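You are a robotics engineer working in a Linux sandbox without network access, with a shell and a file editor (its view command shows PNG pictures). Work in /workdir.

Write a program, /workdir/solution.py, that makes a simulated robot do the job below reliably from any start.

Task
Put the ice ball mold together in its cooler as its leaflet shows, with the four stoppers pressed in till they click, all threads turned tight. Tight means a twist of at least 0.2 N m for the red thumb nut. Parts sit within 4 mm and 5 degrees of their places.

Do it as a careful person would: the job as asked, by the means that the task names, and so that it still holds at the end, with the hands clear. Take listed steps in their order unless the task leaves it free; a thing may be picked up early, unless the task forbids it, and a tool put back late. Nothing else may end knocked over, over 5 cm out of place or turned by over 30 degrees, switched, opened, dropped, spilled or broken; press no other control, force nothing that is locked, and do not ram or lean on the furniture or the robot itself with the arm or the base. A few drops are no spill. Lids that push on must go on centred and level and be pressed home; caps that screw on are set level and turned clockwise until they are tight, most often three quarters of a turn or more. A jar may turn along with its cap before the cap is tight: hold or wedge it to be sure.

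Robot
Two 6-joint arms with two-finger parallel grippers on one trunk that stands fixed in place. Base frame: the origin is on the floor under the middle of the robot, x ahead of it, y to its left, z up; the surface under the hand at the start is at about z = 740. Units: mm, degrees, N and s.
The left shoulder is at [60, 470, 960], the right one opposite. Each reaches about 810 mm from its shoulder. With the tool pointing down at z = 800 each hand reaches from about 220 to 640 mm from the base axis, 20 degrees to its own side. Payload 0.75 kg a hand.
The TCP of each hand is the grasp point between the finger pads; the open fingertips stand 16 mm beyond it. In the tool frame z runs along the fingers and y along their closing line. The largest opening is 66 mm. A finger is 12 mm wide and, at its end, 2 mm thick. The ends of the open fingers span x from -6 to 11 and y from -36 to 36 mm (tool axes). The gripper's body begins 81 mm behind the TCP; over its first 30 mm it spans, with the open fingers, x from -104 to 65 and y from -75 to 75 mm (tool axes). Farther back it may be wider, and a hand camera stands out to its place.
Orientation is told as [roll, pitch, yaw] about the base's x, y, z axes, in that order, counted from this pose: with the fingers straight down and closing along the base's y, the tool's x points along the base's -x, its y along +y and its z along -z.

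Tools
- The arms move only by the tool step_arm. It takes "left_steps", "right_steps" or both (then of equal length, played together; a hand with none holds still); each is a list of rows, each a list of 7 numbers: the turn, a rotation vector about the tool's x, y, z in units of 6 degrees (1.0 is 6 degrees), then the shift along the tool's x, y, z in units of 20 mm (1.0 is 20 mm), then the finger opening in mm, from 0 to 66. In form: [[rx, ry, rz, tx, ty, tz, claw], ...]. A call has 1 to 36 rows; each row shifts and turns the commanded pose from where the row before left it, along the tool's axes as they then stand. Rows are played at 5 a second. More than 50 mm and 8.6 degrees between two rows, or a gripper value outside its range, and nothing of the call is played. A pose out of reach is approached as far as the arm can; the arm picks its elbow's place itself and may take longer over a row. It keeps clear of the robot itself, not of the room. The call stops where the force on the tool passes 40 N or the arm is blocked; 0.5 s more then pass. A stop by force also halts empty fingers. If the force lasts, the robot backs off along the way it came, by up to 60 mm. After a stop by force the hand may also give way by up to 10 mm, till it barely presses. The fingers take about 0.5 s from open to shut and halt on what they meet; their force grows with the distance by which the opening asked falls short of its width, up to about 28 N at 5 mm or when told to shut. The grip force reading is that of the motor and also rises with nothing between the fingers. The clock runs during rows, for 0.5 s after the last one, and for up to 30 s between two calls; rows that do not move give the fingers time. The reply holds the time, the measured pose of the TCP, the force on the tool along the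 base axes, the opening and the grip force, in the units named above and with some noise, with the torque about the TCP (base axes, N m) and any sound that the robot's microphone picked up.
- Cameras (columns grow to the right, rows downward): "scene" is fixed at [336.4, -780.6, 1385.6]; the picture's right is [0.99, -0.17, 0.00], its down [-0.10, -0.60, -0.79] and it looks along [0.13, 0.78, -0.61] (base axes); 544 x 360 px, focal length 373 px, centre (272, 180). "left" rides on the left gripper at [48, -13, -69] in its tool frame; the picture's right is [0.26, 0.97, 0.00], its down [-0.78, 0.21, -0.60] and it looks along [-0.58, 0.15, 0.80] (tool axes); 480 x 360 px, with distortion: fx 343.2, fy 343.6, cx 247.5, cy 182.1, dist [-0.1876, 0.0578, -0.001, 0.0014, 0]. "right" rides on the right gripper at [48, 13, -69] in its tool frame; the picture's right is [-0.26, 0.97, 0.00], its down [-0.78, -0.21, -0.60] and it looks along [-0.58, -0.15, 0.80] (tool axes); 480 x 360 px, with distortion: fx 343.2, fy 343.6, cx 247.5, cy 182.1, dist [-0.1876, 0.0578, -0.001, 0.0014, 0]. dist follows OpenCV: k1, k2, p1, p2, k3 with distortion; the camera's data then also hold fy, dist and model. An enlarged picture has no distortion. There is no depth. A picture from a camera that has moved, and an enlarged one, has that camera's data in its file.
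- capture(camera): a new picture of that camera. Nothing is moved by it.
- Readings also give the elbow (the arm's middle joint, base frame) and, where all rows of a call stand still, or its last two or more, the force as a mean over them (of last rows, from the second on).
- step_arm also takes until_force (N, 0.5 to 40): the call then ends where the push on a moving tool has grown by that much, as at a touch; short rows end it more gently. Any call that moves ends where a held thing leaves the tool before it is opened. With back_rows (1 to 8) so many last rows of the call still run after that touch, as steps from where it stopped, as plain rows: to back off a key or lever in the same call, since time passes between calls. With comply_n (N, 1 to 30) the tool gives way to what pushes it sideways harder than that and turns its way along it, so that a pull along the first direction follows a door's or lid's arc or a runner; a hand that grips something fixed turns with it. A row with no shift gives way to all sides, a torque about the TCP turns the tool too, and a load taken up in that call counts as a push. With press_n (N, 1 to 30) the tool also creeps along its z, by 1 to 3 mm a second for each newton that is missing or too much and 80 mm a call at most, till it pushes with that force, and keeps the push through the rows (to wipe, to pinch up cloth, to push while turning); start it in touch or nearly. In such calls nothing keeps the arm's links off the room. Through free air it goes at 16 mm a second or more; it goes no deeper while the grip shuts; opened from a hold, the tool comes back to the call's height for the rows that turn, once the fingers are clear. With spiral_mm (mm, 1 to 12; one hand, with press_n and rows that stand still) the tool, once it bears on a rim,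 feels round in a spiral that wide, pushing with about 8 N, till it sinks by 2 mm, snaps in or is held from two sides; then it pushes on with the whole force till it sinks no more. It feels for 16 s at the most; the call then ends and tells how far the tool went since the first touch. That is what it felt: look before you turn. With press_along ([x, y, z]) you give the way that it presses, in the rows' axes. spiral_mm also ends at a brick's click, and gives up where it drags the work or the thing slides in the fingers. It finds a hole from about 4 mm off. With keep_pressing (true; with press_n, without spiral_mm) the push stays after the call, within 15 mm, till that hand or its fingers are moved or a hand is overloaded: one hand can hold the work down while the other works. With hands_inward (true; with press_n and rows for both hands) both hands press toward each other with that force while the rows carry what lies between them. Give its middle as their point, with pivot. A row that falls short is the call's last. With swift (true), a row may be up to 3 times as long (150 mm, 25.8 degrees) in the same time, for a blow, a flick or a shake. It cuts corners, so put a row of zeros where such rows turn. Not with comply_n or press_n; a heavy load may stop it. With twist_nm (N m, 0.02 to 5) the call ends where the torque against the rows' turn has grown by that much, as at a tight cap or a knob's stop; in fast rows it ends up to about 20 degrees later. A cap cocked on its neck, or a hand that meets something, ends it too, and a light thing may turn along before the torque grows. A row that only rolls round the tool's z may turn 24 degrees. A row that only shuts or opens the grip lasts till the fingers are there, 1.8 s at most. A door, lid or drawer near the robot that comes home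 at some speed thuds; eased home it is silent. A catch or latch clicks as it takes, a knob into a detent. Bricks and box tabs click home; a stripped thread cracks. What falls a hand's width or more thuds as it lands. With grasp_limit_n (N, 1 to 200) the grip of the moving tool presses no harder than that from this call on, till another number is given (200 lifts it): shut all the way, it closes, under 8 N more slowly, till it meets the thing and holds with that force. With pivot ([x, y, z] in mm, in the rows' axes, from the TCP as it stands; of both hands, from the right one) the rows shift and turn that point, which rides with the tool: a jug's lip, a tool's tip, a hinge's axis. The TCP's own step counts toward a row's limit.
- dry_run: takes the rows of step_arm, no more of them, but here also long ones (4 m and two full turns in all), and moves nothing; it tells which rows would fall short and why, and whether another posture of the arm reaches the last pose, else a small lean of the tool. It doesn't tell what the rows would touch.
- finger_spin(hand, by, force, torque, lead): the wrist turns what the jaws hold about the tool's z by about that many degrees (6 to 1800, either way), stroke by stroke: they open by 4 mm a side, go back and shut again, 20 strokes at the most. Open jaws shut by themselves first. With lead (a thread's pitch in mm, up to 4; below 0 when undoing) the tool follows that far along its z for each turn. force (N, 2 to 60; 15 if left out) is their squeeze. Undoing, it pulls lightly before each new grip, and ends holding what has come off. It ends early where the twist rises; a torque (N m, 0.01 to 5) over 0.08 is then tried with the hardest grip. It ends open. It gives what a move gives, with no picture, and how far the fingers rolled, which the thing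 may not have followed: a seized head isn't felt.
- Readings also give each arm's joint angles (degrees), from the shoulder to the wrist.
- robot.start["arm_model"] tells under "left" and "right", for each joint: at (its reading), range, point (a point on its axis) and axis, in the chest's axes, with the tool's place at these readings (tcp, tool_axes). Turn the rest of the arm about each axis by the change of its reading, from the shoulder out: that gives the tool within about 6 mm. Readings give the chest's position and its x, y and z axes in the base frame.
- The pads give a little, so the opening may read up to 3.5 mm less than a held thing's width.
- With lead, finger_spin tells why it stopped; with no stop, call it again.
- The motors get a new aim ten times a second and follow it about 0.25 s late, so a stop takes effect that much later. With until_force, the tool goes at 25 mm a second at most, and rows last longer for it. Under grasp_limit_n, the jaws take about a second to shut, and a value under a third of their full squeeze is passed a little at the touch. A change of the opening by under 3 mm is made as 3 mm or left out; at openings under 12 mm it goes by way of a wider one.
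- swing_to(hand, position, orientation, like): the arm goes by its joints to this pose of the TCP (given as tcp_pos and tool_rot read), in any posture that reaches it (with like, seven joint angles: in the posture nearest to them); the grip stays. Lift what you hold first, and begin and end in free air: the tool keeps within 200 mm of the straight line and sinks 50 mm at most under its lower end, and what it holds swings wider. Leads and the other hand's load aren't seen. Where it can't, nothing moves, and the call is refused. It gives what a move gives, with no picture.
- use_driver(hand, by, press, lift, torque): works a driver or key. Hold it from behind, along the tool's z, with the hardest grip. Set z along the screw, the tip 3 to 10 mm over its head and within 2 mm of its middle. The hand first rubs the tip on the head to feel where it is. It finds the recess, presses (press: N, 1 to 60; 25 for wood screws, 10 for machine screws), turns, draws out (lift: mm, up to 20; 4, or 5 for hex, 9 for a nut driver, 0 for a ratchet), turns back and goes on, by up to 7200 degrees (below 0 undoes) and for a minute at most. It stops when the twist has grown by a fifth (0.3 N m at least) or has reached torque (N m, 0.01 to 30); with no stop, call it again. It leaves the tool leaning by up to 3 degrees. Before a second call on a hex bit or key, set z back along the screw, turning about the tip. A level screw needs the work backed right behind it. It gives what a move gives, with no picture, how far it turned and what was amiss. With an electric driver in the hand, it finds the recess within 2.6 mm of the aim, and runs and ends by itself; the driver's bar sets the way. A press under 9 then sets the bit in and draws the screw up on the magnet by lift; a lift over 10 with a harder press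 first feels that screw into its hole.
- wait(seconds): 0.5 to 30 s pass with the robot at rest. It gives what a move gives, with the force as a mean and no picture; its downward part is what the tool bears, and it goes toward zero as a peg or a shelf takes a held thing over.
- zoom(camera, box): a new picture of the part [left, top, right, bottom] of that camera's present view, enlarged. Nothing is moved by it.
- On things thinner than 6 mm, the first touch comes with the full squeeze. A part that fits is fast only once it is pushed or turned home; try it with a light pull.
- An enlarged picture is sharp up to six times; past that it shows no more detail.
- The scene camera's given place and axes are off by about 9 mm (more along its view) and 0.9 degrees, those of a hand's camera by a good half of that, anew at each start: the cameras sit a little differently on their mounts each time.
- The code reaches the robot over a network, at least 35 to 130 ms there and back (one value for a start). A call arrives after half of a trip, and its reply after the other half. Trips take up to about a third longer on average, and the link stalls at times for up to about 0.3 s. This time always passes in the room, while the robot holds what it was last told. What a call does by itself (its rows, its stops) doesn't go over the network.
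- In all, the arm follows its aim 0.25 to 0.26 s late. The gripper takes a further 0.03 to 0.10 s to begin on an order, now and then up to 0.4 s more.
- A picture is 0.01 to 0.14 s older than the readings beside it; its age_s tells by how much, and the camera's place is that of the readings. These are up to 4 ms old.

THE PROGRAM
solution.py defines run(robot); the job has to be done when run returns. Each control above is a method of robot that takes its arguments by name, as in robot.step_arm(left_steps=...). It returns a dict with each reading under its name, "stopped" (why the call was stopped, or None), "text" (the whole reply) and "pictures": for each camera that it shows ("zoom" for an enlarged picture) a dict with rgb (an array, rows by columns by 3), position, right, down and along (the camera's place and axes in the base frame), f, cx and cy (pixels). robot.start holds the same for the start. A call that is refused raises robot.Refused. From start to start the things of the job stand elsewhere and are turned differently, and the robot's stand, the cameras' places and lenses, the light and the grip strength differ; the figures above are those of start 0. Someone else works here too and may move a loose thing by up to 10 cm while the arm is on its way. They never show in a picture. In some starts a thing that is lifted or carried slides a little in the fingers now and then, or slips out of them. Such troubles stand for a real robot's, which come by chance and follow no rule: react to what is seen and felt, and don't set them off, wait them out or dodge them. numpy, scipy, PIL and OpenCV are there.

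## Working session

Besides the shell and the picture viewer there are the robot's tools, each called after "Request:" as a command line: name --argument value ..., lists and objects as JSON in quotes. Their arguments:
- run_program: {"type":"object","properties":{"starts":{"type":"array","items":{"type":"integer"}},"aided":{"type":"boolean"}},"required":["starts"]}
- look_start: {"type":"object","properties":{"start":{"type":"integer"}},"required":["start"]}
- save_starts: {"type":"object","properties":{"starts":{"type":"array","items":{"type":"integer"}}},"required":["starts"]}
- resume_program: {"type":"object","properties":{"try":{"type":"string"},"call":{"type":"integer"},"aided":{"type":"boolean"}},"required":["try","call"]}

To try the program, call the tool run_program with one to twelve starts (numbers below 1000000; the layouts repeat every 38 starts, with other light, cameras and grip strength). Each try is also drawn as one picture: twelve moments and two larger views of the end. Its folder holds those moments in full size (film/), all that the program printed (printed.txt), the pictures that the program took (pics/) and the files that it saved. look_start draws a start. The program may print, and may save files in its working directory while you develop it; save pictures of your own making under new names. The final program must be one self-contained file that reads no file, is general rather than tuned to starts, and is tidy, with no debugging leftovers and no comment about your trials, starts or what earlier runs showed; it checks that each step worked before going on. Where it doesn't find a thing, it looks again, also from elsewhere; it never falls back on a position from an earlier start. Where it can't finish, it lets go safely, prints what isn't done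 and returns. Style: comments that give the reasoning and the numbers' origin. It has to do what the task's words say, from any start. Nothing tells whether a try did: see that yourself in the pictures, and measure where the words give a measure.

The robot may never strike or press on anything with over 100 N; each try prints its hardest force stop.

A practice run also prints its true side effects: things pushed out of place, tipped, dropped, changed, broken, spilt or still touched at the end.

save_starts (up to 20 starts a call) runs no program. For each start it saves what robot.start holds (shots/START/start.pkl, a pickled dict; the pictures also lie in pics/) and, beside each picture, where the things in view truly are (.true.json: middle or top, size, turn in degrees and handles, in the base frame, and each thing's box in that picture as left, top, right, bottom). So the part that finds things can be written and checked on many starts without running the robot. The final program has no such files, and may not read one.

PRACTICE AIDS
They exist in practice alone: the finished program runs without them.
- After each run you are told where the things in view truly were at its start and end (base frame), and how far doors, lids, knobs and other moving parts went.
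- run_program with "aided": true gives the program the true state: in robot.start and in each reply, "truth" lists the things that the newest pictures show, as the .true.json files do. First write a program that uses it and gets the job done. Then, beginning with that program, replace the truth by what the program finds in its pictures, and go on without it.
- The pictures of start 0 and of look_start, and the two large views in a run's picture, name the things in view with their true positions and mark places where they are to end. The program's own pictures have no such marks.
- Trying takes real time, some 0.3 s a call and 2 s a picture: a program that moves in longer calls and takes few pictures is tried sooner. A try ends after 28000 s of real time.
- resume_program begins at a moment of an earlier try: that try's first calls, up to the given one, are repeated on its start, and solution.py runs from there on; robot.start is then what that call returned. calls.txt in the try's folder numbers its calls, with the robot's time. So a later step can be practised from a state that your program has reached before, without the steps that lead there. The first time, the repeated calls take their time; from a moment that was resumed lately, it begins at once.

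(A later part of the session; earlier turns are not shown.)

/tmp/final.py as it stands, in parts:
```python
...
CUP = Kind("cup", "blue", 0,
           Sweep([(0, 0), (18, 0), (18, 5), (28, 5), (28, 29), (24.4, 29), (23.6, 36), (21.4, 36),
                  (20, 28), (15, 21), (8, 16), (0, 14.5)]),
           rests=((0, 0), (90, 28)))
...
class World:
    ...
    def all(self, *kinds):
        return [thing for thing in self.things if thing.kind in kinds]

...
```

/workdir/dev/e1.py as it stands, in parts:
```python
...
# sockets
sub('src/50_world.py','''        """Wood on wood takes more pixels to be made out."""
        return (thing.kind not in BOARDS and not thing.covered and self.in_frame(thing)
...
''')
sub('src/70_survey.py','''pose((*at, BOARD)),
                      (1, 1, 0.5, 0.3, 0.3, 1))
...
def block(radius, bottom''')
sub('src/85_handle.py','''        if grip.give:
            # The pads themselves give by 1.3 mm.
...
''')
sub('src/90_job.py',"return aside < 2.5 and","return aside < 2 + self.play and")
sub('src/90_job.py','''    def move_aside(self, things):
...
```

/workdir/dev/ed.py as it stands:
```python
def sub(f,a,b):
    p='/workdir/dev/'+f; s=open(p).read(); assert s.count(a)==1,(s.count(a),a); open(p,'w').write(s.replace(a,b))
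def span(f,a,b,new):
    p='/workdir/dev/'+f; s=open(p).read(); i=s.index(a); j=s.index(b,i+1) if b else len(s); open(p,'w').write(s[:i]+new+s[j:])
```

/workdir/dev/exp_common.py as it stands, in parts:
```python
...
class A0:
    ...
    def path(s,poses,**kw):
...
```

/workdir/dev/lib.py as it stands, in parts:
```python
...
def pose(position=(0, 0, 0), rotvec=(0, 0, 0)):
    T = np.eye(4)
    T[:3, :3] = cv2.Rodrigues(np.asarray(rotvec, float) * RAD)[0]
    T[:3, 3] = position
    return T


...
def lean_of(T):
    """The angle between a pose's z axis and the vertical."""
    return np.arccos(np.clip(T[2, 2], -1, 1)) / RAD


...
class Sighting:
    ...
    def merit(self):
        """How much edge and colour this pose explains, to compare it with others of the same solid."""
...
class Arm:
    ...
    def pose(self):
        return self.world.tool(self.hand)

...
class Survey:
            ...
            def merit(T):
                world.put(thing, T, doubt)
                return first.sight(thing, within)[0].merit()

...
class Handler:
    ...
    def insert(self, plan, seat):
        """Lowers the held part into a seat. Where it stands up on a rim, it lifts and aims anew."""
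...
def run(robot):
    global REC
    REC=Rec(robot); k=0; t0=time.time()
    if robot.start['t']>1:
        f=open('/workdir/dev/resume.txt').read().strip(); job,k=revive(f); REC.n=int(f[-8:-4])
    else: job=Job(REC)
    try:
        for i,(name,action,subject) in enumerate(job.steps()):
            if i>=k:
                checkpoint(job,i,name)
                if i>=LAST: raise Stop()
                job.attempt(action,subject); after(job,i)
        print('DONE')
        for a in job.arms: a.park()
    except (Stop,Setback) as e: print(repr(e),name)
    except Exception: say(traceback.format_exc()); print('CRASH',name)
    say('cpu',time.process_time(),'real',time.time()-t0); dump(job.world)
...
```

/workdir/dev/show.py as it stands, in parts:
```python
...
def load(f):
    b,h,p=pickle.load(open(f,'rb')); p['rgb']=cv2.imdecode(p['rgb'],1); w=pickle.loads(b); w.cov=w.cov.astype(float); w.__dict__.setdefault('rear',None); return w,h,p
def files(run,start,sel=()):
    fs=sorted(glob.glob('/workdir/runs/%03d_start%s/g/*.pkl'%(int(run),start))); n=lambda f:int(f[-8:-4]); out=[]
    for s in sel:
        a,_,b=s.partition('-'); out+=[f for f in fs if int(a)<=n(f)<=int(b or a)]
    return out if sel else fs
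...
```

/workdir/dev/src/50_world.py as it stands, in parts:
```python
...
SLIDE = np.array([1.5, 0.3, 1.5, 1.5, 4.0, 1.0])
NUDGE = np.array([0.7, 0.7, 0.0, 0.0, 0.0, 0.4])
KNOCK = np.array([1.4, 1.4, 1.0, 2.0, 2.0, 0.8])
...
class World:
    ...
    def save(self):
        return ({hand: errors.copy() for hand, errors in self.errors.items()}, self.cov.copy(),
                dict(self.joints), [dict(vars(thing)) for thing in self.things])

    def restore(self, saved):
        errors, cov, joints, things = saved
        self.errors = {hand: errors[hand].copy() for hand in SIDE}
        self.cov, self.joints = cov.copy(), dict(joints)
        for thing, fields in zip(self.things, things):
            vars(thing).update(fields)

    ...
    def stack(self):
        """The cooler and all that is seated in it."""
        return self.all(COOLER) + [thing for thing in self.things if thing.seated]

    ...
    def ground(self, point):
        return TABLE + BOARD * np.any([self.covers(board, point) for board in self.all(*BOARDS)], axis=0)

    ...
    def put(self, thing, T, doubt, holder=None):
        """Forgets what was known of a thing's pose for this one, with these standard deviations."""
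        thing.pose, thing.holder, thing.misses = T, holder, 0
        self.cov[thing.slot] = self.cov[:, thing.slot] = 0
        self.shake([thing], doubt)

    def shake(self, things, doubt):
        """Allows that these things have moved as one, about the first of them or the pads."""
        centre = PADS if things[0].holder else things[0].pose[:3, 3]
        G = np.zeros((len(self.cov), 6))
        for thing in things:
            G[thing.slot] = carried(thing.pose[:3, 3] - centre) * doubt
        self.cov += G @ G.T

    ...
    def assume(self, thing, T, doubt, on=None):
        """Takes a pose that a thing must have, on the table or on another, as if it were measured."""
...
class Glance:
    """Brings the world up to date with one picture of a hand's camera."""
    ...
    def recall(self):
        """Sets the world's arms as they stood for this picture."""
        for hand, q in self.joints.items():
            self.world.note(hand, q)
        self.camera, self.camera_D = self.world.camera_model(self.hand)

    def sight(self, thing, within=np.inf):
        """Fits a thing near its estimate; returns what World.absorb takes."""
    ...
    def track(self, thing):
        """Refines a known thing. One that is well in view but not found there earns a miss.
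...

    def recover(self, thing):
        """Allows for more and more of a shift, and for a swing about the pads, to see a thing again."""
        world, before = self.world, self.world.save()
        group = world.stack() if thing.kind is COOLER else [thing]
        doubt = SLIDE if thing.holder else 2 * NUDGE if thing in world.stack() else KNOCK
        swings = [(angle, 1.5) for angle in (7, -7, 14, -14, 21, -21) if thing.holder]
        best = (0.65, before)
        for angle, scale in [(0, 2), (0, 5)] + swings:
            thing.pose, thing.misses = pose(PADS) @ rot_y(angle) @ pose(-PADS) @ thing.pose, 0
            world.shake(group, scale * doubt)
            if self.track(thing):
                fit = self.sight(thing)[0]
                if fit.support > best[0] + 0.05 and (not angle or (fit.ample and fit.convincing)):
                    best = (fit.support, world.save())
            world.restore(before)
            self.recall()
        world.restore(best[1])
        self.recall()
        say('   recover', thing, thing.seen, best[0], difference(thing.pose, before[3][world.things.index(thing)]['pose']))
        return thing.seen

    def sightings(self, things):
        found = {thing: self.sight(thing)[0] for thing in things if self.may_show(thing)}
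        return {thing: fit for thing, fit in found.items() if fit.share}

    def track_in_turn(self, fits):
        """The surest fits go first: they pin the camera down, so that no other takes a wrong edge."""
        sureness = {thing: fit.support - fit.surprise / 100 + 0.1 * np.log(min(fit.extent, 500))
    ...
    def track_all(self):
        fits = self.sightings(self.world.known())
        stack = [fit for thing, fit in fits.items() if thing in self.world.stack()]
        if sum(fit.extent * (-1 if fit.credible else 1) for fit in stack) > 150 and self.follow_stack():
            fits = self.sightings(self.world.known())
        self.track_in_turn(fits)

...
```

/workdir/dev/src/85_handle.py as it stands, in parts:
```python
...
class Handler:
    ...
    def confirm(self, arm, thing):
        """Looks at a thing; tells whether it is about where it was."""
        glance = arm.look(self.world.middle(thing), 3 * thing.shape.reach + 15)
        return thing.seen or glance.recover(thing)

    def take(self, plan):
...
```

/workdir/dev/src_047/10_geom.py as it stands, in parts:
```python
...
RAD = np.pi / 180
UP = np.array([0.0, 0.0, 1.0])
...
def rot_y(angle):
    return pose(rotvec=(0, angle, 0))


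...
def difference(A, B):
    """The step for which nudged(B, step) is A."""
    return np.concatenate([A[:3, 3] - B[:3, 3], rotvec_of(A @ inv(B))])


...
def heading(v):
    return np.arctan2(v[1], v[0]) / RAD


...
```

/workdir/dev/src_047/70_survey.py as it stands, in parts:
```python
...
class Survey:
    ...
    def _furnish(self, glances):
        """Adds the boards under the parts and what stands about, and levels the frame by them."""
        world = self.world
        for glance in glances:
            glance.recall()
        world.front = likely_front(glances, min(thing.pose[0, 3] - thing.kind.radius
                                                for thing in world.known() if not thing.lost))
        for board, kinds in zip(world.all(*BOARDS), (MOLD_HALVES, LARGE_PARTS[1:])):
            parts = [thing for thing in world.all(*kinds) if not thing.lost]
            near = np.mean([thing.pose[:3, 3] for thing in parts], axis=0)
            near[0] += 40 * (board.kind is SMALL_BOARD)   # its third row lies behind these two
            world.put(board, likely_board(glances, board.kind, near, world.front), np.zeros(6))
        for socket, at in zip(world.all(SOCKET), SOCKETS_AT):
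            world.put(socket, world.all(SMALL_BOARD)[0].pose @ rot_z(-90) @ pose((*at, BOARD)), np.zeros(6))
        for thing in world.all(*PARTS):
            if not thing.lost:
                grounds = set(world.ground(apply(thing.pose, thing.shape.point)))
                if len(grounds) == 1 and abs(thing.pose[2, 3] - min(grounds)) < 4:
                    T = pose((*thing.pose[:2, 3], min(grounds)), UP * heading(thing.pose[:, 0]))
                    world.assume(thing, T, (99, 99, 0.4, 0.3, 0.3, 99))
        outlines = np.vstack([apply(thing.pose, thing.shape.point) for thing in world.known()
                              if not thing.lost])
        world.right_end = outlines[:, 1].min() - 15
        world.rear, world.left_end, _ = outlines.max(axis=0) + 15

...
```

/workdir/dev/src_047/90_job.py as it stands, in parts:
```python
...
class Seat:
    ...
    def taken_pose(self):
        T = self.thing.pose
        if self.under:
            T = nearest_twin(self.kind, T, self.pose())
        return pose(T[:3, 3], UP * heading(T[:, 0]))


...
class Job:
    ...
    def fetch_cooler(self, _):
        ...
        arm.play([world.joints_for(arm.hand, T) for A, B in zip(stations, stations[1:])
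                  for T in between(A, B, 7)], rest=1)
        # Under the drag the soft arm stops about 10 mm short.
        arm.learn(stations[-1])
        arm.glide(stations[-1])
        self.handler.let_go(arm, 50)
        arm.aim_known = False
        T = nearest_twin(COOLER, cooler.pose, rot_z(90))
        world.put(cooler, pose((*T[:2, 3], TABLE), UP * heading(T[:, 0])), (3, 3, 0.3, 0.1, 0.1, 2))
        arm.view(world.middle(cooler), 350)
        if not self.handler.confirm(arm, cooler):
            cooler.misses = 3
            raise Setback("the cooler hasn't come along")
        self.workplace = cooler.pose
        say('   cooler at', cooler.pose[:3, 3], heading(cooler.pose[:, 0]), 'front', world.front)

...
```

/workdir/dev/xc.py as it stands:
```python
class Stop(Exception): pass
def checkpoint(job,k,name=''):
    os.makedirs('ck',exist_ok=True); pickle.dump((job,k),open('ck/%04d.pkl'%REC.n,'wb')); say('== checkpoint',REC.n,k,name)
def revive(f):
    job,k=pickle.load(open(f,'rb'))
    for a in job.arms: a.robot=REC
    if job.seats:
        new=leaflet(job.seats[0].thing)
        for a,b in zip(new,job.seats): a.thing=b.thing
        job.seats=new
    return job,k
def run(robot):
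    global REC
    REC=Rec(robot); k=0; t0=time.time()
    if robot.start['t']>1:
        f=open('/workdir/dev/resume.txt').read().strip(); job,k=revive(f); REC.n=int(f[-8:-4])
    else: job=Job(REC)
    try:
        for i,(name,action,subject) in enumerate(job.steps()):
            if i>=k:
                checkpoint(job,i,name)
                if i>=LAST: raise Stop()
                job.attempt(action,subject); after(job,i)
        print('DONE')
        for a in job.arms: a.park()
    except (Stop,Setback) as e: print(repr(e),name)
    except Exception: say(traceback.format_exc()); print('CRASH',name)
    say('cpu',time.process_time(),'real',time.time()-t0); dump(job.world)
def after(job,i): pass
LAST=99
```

```bash
cd /workdir/dev && export OMP_NUM_THREADS=1 OPENBLAS_NUM_THREADS=1; cat > /tmp/t.py <<'E'
import sys; sys.path.insert(0,'/workdir/dev')
from show import *
for f in files(47,327,['157','159']):
    w,h,p=load(f); g=Glance(w,h,p); g.track_all()
    for t in w.all(CUP):
        if abs(t.pose[1,3]-320)<10:
            b=w.save()
            for sc in (0,2,5,10,20):
                w.restore(b); g.recall(); w.shake([t],sc*KNOCK)
                s=g.sight(t)[0]; T=g.camera@s.pose
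                print(f[-8:-4],sc,T[:3,3].round(1),round(lean_of(T),1),round(s.support,2),round(s.fill,2),round(s.surprise,1),s.credible,s.convincing,s.ample, round(s.merit()))
            w.restore(b); g.recall(); w.put(t,pose((*t.pose[:2,3],748)),(5,5,3,3,3,10))
            s=g.sight(t)[0]; T=g.camera@s.pose
            print('upright',T[:3,3].round(1),round(lean_of(T),1),round(s.support,2),round(s.fill,2),round(s.surprise,1),s.credible,s.convincing,s.ample, round(s.merit()))
for f in files(47,327,['1-157']):
    w,h,p=load(f)
    print(f[-8:-4],h,[(t.pose[:3,3].round(),round(lean_of(t.pose))) for t in w.all(CUP) if t.pose is not None and abs(t.pose[1,3]-320)<20])
E
python3 /tmp/t.py
```

```text
0157 0 [435.8 321.4 756.5] 11.6 0.37 0.45 8.6 False False True 1265
0157 2 [437.8 322.7 756.2] 13.6 0.51 0.54 3.2 False False True 1334
0157 5 [440.4 320.6 756.6] 12.8 0.51 0.54 2.4 False False True 1252
0157 10 [439.6 320.8 753.6] 10.1 0.51 0.6 0.6 False False True 1298
0157 20 [435.6 320.1 748.8] 0.1 0.85 0.89 0.2 True True True 1970
upright [435.5 320.  748.9] 0.2 0.94 0.88 0.1 True True True 2084
0159 0 [435.1 321.6 753. ] 11.6 0.8 0.87 1.5 True True True 463
0159 2 [435.3 321.8 752.5] 11.4 0.81 0.88 0.4 True True True 465
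0159 5 [435.3 321.8 752.3] 11.1 0.8 0.88 0.2 True True True 461
0159 10 [435.3 320.7 749.1] 1.4 0.86 0.87 0.5 True True True 567
0159 20 [421.1 269.6 713.4] 23.6 0.73 1.0 7.9 True True True 482
upright [435.3 320.8 749. ] 1.4 0.87 0.87 0.2 True True True 573
0008 right []
0010 right []
0012 right []
0014 right []
0016 right []
0018 right []
0020 right []
0022 right []
0025 left []
0027 left []
0029 left []
0031 left []
0033 left []
0035 left []
0037 left []
0039 left []
0042 left [(array([435., 322., 756.]), 12)]
0044 left [(array([435., 322., 756.]), 12)]
0046 left [(array([435., 322., 756.]), 12)]
0048 left [(array([435., 322., 756.]), 12)]
0050 left [(array([435., 322., 756.]), 12)]
0052 left [(array([435., 322., 756.]), 12)]
0054 left [(array([435., 322., 756.]), 12)]
0056 left [(array([435., 322., 756.]), 12)]
0058 left [(array([435., 322., 756.]), 12)]
0060 left [(array([435., 322., 756.]), 12)]
0062 left [(array([435., 321., 756.]), 12)]
0064 left [(array([435., 321., 756.]), 12)]
0066 left [(array([435., 321., 756.]), 12)]
0068 left [(array([435., 321., 756.]), 12)]
0070 left [(array([435., 321., 756.]), 12)]
0072 left [(array([435., 321., 756.]), 12)]
0086 left [(array([435., 321., 755.]), 12)]
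0089 right [(array([435., 321., 755.]), 12)]
0091 right [(array([435., 321., 755.]), 12)]
0097 right [(array([435., 321., 756.]), 12)]
0100 right [(array([435., 321., 756.]), 12)]
0102 left [(array([435., 321., 756.]), 12)]
0103 right [(array([435., 321., 756.]), 12)]
0107 left [(array([435., 321., 756.]), 12)]
0108 right [(array([435., 321., 756.]), 12)]
0121 left [(array([435., 321., 756.]), 12)]
0122 right [(array([435., 321., 756.]), 12)]
0124 right [(array([435., 321., 756.]), 12)]
0126 right [(array([435., 321., 756.]), 12)]
0133 right [(array([434., 321., 756.]), 12)]
0136 right [(array([434., 321., 756.]), 12)]
0138 left [(array([434., 321., 756.]), 12)]
0139 right [(array([434., 320., 756.]), 12)]
0141 left [(array([434., 320., 756.]), 12)]
0142 right [(array([434., 320., 756.]), 12)]
0153 left [(array([434., 320., 756.]), 12)]
0154 right [(array([434., 320., 756.]), 12)]
0157 left [(array([434., 320., 756.]), 12)]
```

```bash
cd /workdir/dev && export OMP_NUM_THREADS=1 OPENBLAS_NUM_THREADS=1; python3 - <<'E'
from ed import *
span('src/50_world.py','''    def recover(self, thing):''','''    def sightings(self, things):''','''    def recover(self, thing):
        """Allows for more and more of a shift to see a thing again. One that is held may also have
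        swung about the pads, and a loose one may stand upright although it seemed to lean."""
        world, before, old = self.world, self.world.save(), thing.pose
        if thing.holder:
            doubt = SLIDE
            others = [pose(PADS) @ rot_y(angle) @ pose(-PADS) @ old for angle in (7, -7, 14, -14, 21, -21)]
        elif thing in world.stack():
            doubt, others = 2 * NUDGE, []
        else:
            doubt, others = KNOCK, [upright(old, world.ground(old[:3, 3]))]
        best = (0.65, before)
        for T, scale in [(old, 2), (old, 5)] + [(T, 1.5) for T in others]:
            thing.pose, thing.misses = T, 0
            world.shake(world.stack() if thing.kind is COOLER else [thing], scale * doubt)
            if self.track(thing):
                fit = self.sight(thing)[0]
                if fit.support > best[0] + 0.05 and (T is old or (fit.ample and fit.convincing)):
                    best = (fit.support, world.save())
            world.restore(before)
            self.recall()
        world.restore(best[1])
        self.recall()
        say('   recover', thing, thing.seen, best[0], difference(thing.pose, old))
        return thing.seen

''')
sub('src/85_handle.py','''        return thing.seen or glance.recover(thing)
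''','''        leaning = not thing.holder and thing.kind in MOLD_HALVES and 5 < lean_of(thing.pose) < 25
        return (thing.seen and not leaning) or glance.recover(thing)
''')
sub('src/70_survey.py','''                    T = pose((*thing.pose[:2, 3], min(grounds)), UP * heading(thing.pose[:, 0]))
                    world.assume(thing, T, (99, 99, 0.4, 0.3, 0.3, 99))''','''                    world.assume(thing, upright(thing.pose, min(grounds)), (99, 99, 0.4, 0.3, 0.3, 99))''')
sub('src/90_job.py','''        world.put(cooler, pose((*T[:2, 3], TABLE), UP * heading(T[:, 0])), (3, 3, 0.3, 0.1, 0.1, 2))''','''        world.put(cooler, upright(T, TABLE), (3, 3, 0.3, 0.1, 0.1, 2))''')
sub('src/90_job.py','''        return pose(T[:3, 3], UP * heading(T[:, 0]))''','''        return upright(T, T[2, 3])''')
E
cat src/10_geom.py
```

```text
# ----------------------------------------------------------------------------
# Poses. All are 4x4 matrices; lengths are in mm and angles in degrees.
# ----------------------------------------------------------------------------

RAD = np.pi / 180
UP = np.array([0.0, 0.0, 1.0])
norm = np.linalg.norm


def pose(position=(0, 0, 0), rotvec=(0, 0, 0)):
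    T = np.eye(4)
    T[:3, :3] = cv2.Rodrigues(np.asarray(rotvec, float) * RAD)[0]
    T[:3, 3] = position
    return T


def frame(x, y, z, origin=(0, 0, 0)):
    T = np.eye(4)
    T[:3] = np.column_stack([x, y, z, origin])
    return T


def rot_x(angle):
    return pose(rotvec=(angle, 0, 0))


def rot_y(angle):
    return pose(rotvec=(0, angle, 0))


def rot_z(angle):
    return pose(rotvec=(0, 0, angle))


def inv(T):
    out = np.eye(4)
    out[:3, :3] = T[:3, :3].T
    out[:3, 3] = -T[:3, :3].T @ T[:3, 3]
    return out


def apply(T, points):
    return np.asarray(points, float) @ T[:3, :3].T + T[:3, 3]


def rotvec_of(T):
    return Rotation.from_matrix(T[:3, :3]).as_rotvec() / RAD


def nudged(T, step):
    """T shifted by step[:3] and turned about its own origin by step[3:], in outer axes."""
    out = pose(rotvec=step[3:]) @ T
    out[:3, 3] = T[:3, 3] + step[:3]
    return out


def difference(A, B):
    """The step for which nudged(B, step) is A."""
    return np.concatenate([A[:3, 3] - B[:3, 3], rotvec_of(A @ inv(B))])


def carried(offset):
    """The matrix that retells a small step about one point as the step of a point at offset."""
    out = np.eye(6)
    out[:3, 3:] = np.cross(np.eye(3), offset).T * RAD
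    return out


def turned(T):
    """The matrix that retells a small step in T's axes in the outer axes."""
    return np.kron(np.eye(2), T[:3, :3])


def raised(T, height):
    return pose((0, 0, height)) @ T


def unit(v):
    return v / np.maximum(norm(v, axis=-1, keepdims=True), 1e-9)


def wrap(angle, period=360.0):
    return (angle + period / 2) % period - period / 2


def heading(v):
    return np.arctan2(v[1], v[0]) / RAD


def lean_of(T):
    """The angle between a pose's z axis and the vertical."""
    return np.arccos(np.clip(T[2, 2], -1, 1)) / RAD
```

```bash
cd /workdir/dev && export OMP_NUM_THREADS=1 OPENBLAS_NUM_THREADS=1; python3 - <<'E'
from ed import *
sub('src/10_geom.py','''    return np.arccos(np.clip(T[2, 2], -1, 1)) / RAD
''','''    return np.arccos(np.clip(T[2, 2], -1, 1)) / RAD


def upright(T, height):
    """The pose stood level at a height, with its place on the table and its heading kept."""
    return pose((*T[:2, 3], height), UP * heading(T[:, 0]))
''')
E
sh build.sh xc.py; cat > /tmp/t.py <<'E'
import sys; sys.path.insert(0,'/workdir/dev')
from show import *
for f in files(47,327,['157','161']):
    w,h,p=load(f); g=Glance(w,h,p); g.track_all()
    for t in w.all(CUP):
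        if abs(t.pose[1,3]-320)<10:
            print(g.recover(t), t.pose[:3,3], lean_of(t.pose))
E
python3 /tmp/t.py; echo /workdir/runs/047_start327/ck/0154.pkl > resume.txt; cat final.py
```

```text
True [435.48 320.05 748.57] 0.2099688266342495
True [435.52 320.17 748.55] 0.20698756956167977
# writes the self-contained program to the given path, and lists names that are defined but never used
import glob,re,ast,sys,collections
s=''.join(open(f).read() for f in sorted(glob.glob('/workdir/dev/src/*.py')))
s=''.join(l for l in s.splitlines(True) if not re.match(r'\s*say\(',l) and not l.rstrip().endswith('# dev'))
s=re.sub(r'\n+(# -{70,}\n# \w)',r'\n\n\n\1',s).rstrip()+'\n'
t=ast.parse(s); open(sys.argv[1],'w').write(s)
used=collections.Counter()
for n in ast.walk(t):
    if isinstance(n,ast.Name) and isinstance(n.ctx,ast.Load): used[n.id]+=1
    if isinstance(n,ast.Attribute) and isinstance(n.ctx,ast.Load): used[n.attr]+=1
for n in ast.walk(t):
    name=n.name if isinstance(n,(ast.FunctionDef,ast.ClassDef)) else n.id if isinstance(n,ast.Name) else n.attr if isinstance(n,ast.Attribute) else (n.asname or n.name) if isinstance(n,ast.alias) else None
    if name and not used[name] and not name.startswith('__') and name not in('_','run'): print('unused',name,getattr(n,'lineno',0))
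    if isinstance(n,ast.FunctionDef):
        L={x.id for x in ast.walk(n) if isinstance(x,ast.Name) and isinstance(x.ctx,ast.Load)}
        for v in {x.id for x in ast.walk(n) if isinstance(x,ast.Name)}|{a.arg for a in n.args.args}:
            if v not in L and v!='_': print('unused local',v,'in',n.name)
L=s.splitlines(); print(len(L),'lines; over 110:',sum(len(l)>110 for l in L),'over 100:',sum(len(l)>100 for l in L),'longest',max(map(len,L)),'say' in used)
```

Request:
resume_program --try "047_start327" --call 154

```text
start 327: the program ran to its end; ended at 1537 s after 941 calls; force stops 1, the hardest at 40 N; side effects: none; picture: runs/048_start327/film.png
truly, at the start (base frame, mm): mold cooler middle [526.0, 31.0, 768.0], turned 167.0 degrees; water pan middle [423.0, -175.0, 763.0], turned -90.0 degrees; mold carrier middle [587.0, -175.0, 789.0], turned -90.0 degrees; blue mold cup middle [425.0, 390.0, 766.0], turned -90.0 degrees; white mold dome middle [505.0, 390.0, 770.0], turned -90.0 degrees; blue mold cup middle [425.0, 323.0, 766.0], turned -90.0 degrees; white mold dome middle [505.0, 323.0, 770.0], turned -90.0 degrees; blue mold cup middle [425.0, 256.0, 766.0], turned -90.0 degrees; white mold dome middle [505.0, 256.0, 770.0], turned -90.0 degrees; blue mold cup middle [425.0, 189.0, 766.0], turned -90.0 degrees; white mold dome middle [505.0, 189.0, 770.0], turned -90.0 degrees; clamp plate middle [403.0, -365.0, 761.0], turned -90.0 degrees; cooler hood middle [575.0, -365.0, 808.0], turned -90.0 degrees; orange stopper middle [583.0, 421.0, 756.0], turned 75.0 degrees; orange stopper middle [585.0, 360.0, 761.0], turned -90.0 degrees; orange stopper middle [593.0, 297.0, 756.0], turned 143.0 degrees
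truly, at the end (base frame, mm): mold cooler middle [383.0, 13.0, 768.0], turned -180.0 degrees; blue mold cup middle [348.0, 48.0, 799.0], turned 74.0 degrees; white mold dome middle [348.0, -21.0, 832.0], turned -135.0 degrees; blue mold cup middle [416.0, 47.0, 799.0], turned -98.0 degrees; white mold dome middle [416.0, 47.0, 832.0], turned -123.0 degrees; blue mold cup middle [348.0, -21.0, 799.0], turned 122.0 degrees; white mold dome middle [348.0, 48.0, 832.0], turned 132.0 degrees; blue mold cup middle [417.0, -20.0, 799.0], turned 54.0 degrees; white mold dome middle [417.0, -19.0, 832.0], turned -115.0 degrees; cooler hood middle [383.0, 13.0, 848.0], turned -90.0 degrees; orange stopper middle [416.0, 47.0, 857.0], turned 48.0 degrees; orange stopper middle [348.0, -21.0, 857.0], turned 169.0 degrees; orange stopper middle [348.0, 48.0, 857.0], turned 21.0 degrees; orange stopper middle [417.0, -19.0, 858.0], turned -127.0 degrees; red thumb nut middle [382.0, 74.0, 854.0], turned -104.0 degrees; red thumb nut middle [382.0, -48.0, 854.0], turned 92.0 degrees
DONE
```

```bash
cd /workdir/dev && cp -r src src_049 && df -h /workdir | tail -1
```

```text
/dev/vda        252G   13G   69G  16% /
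```

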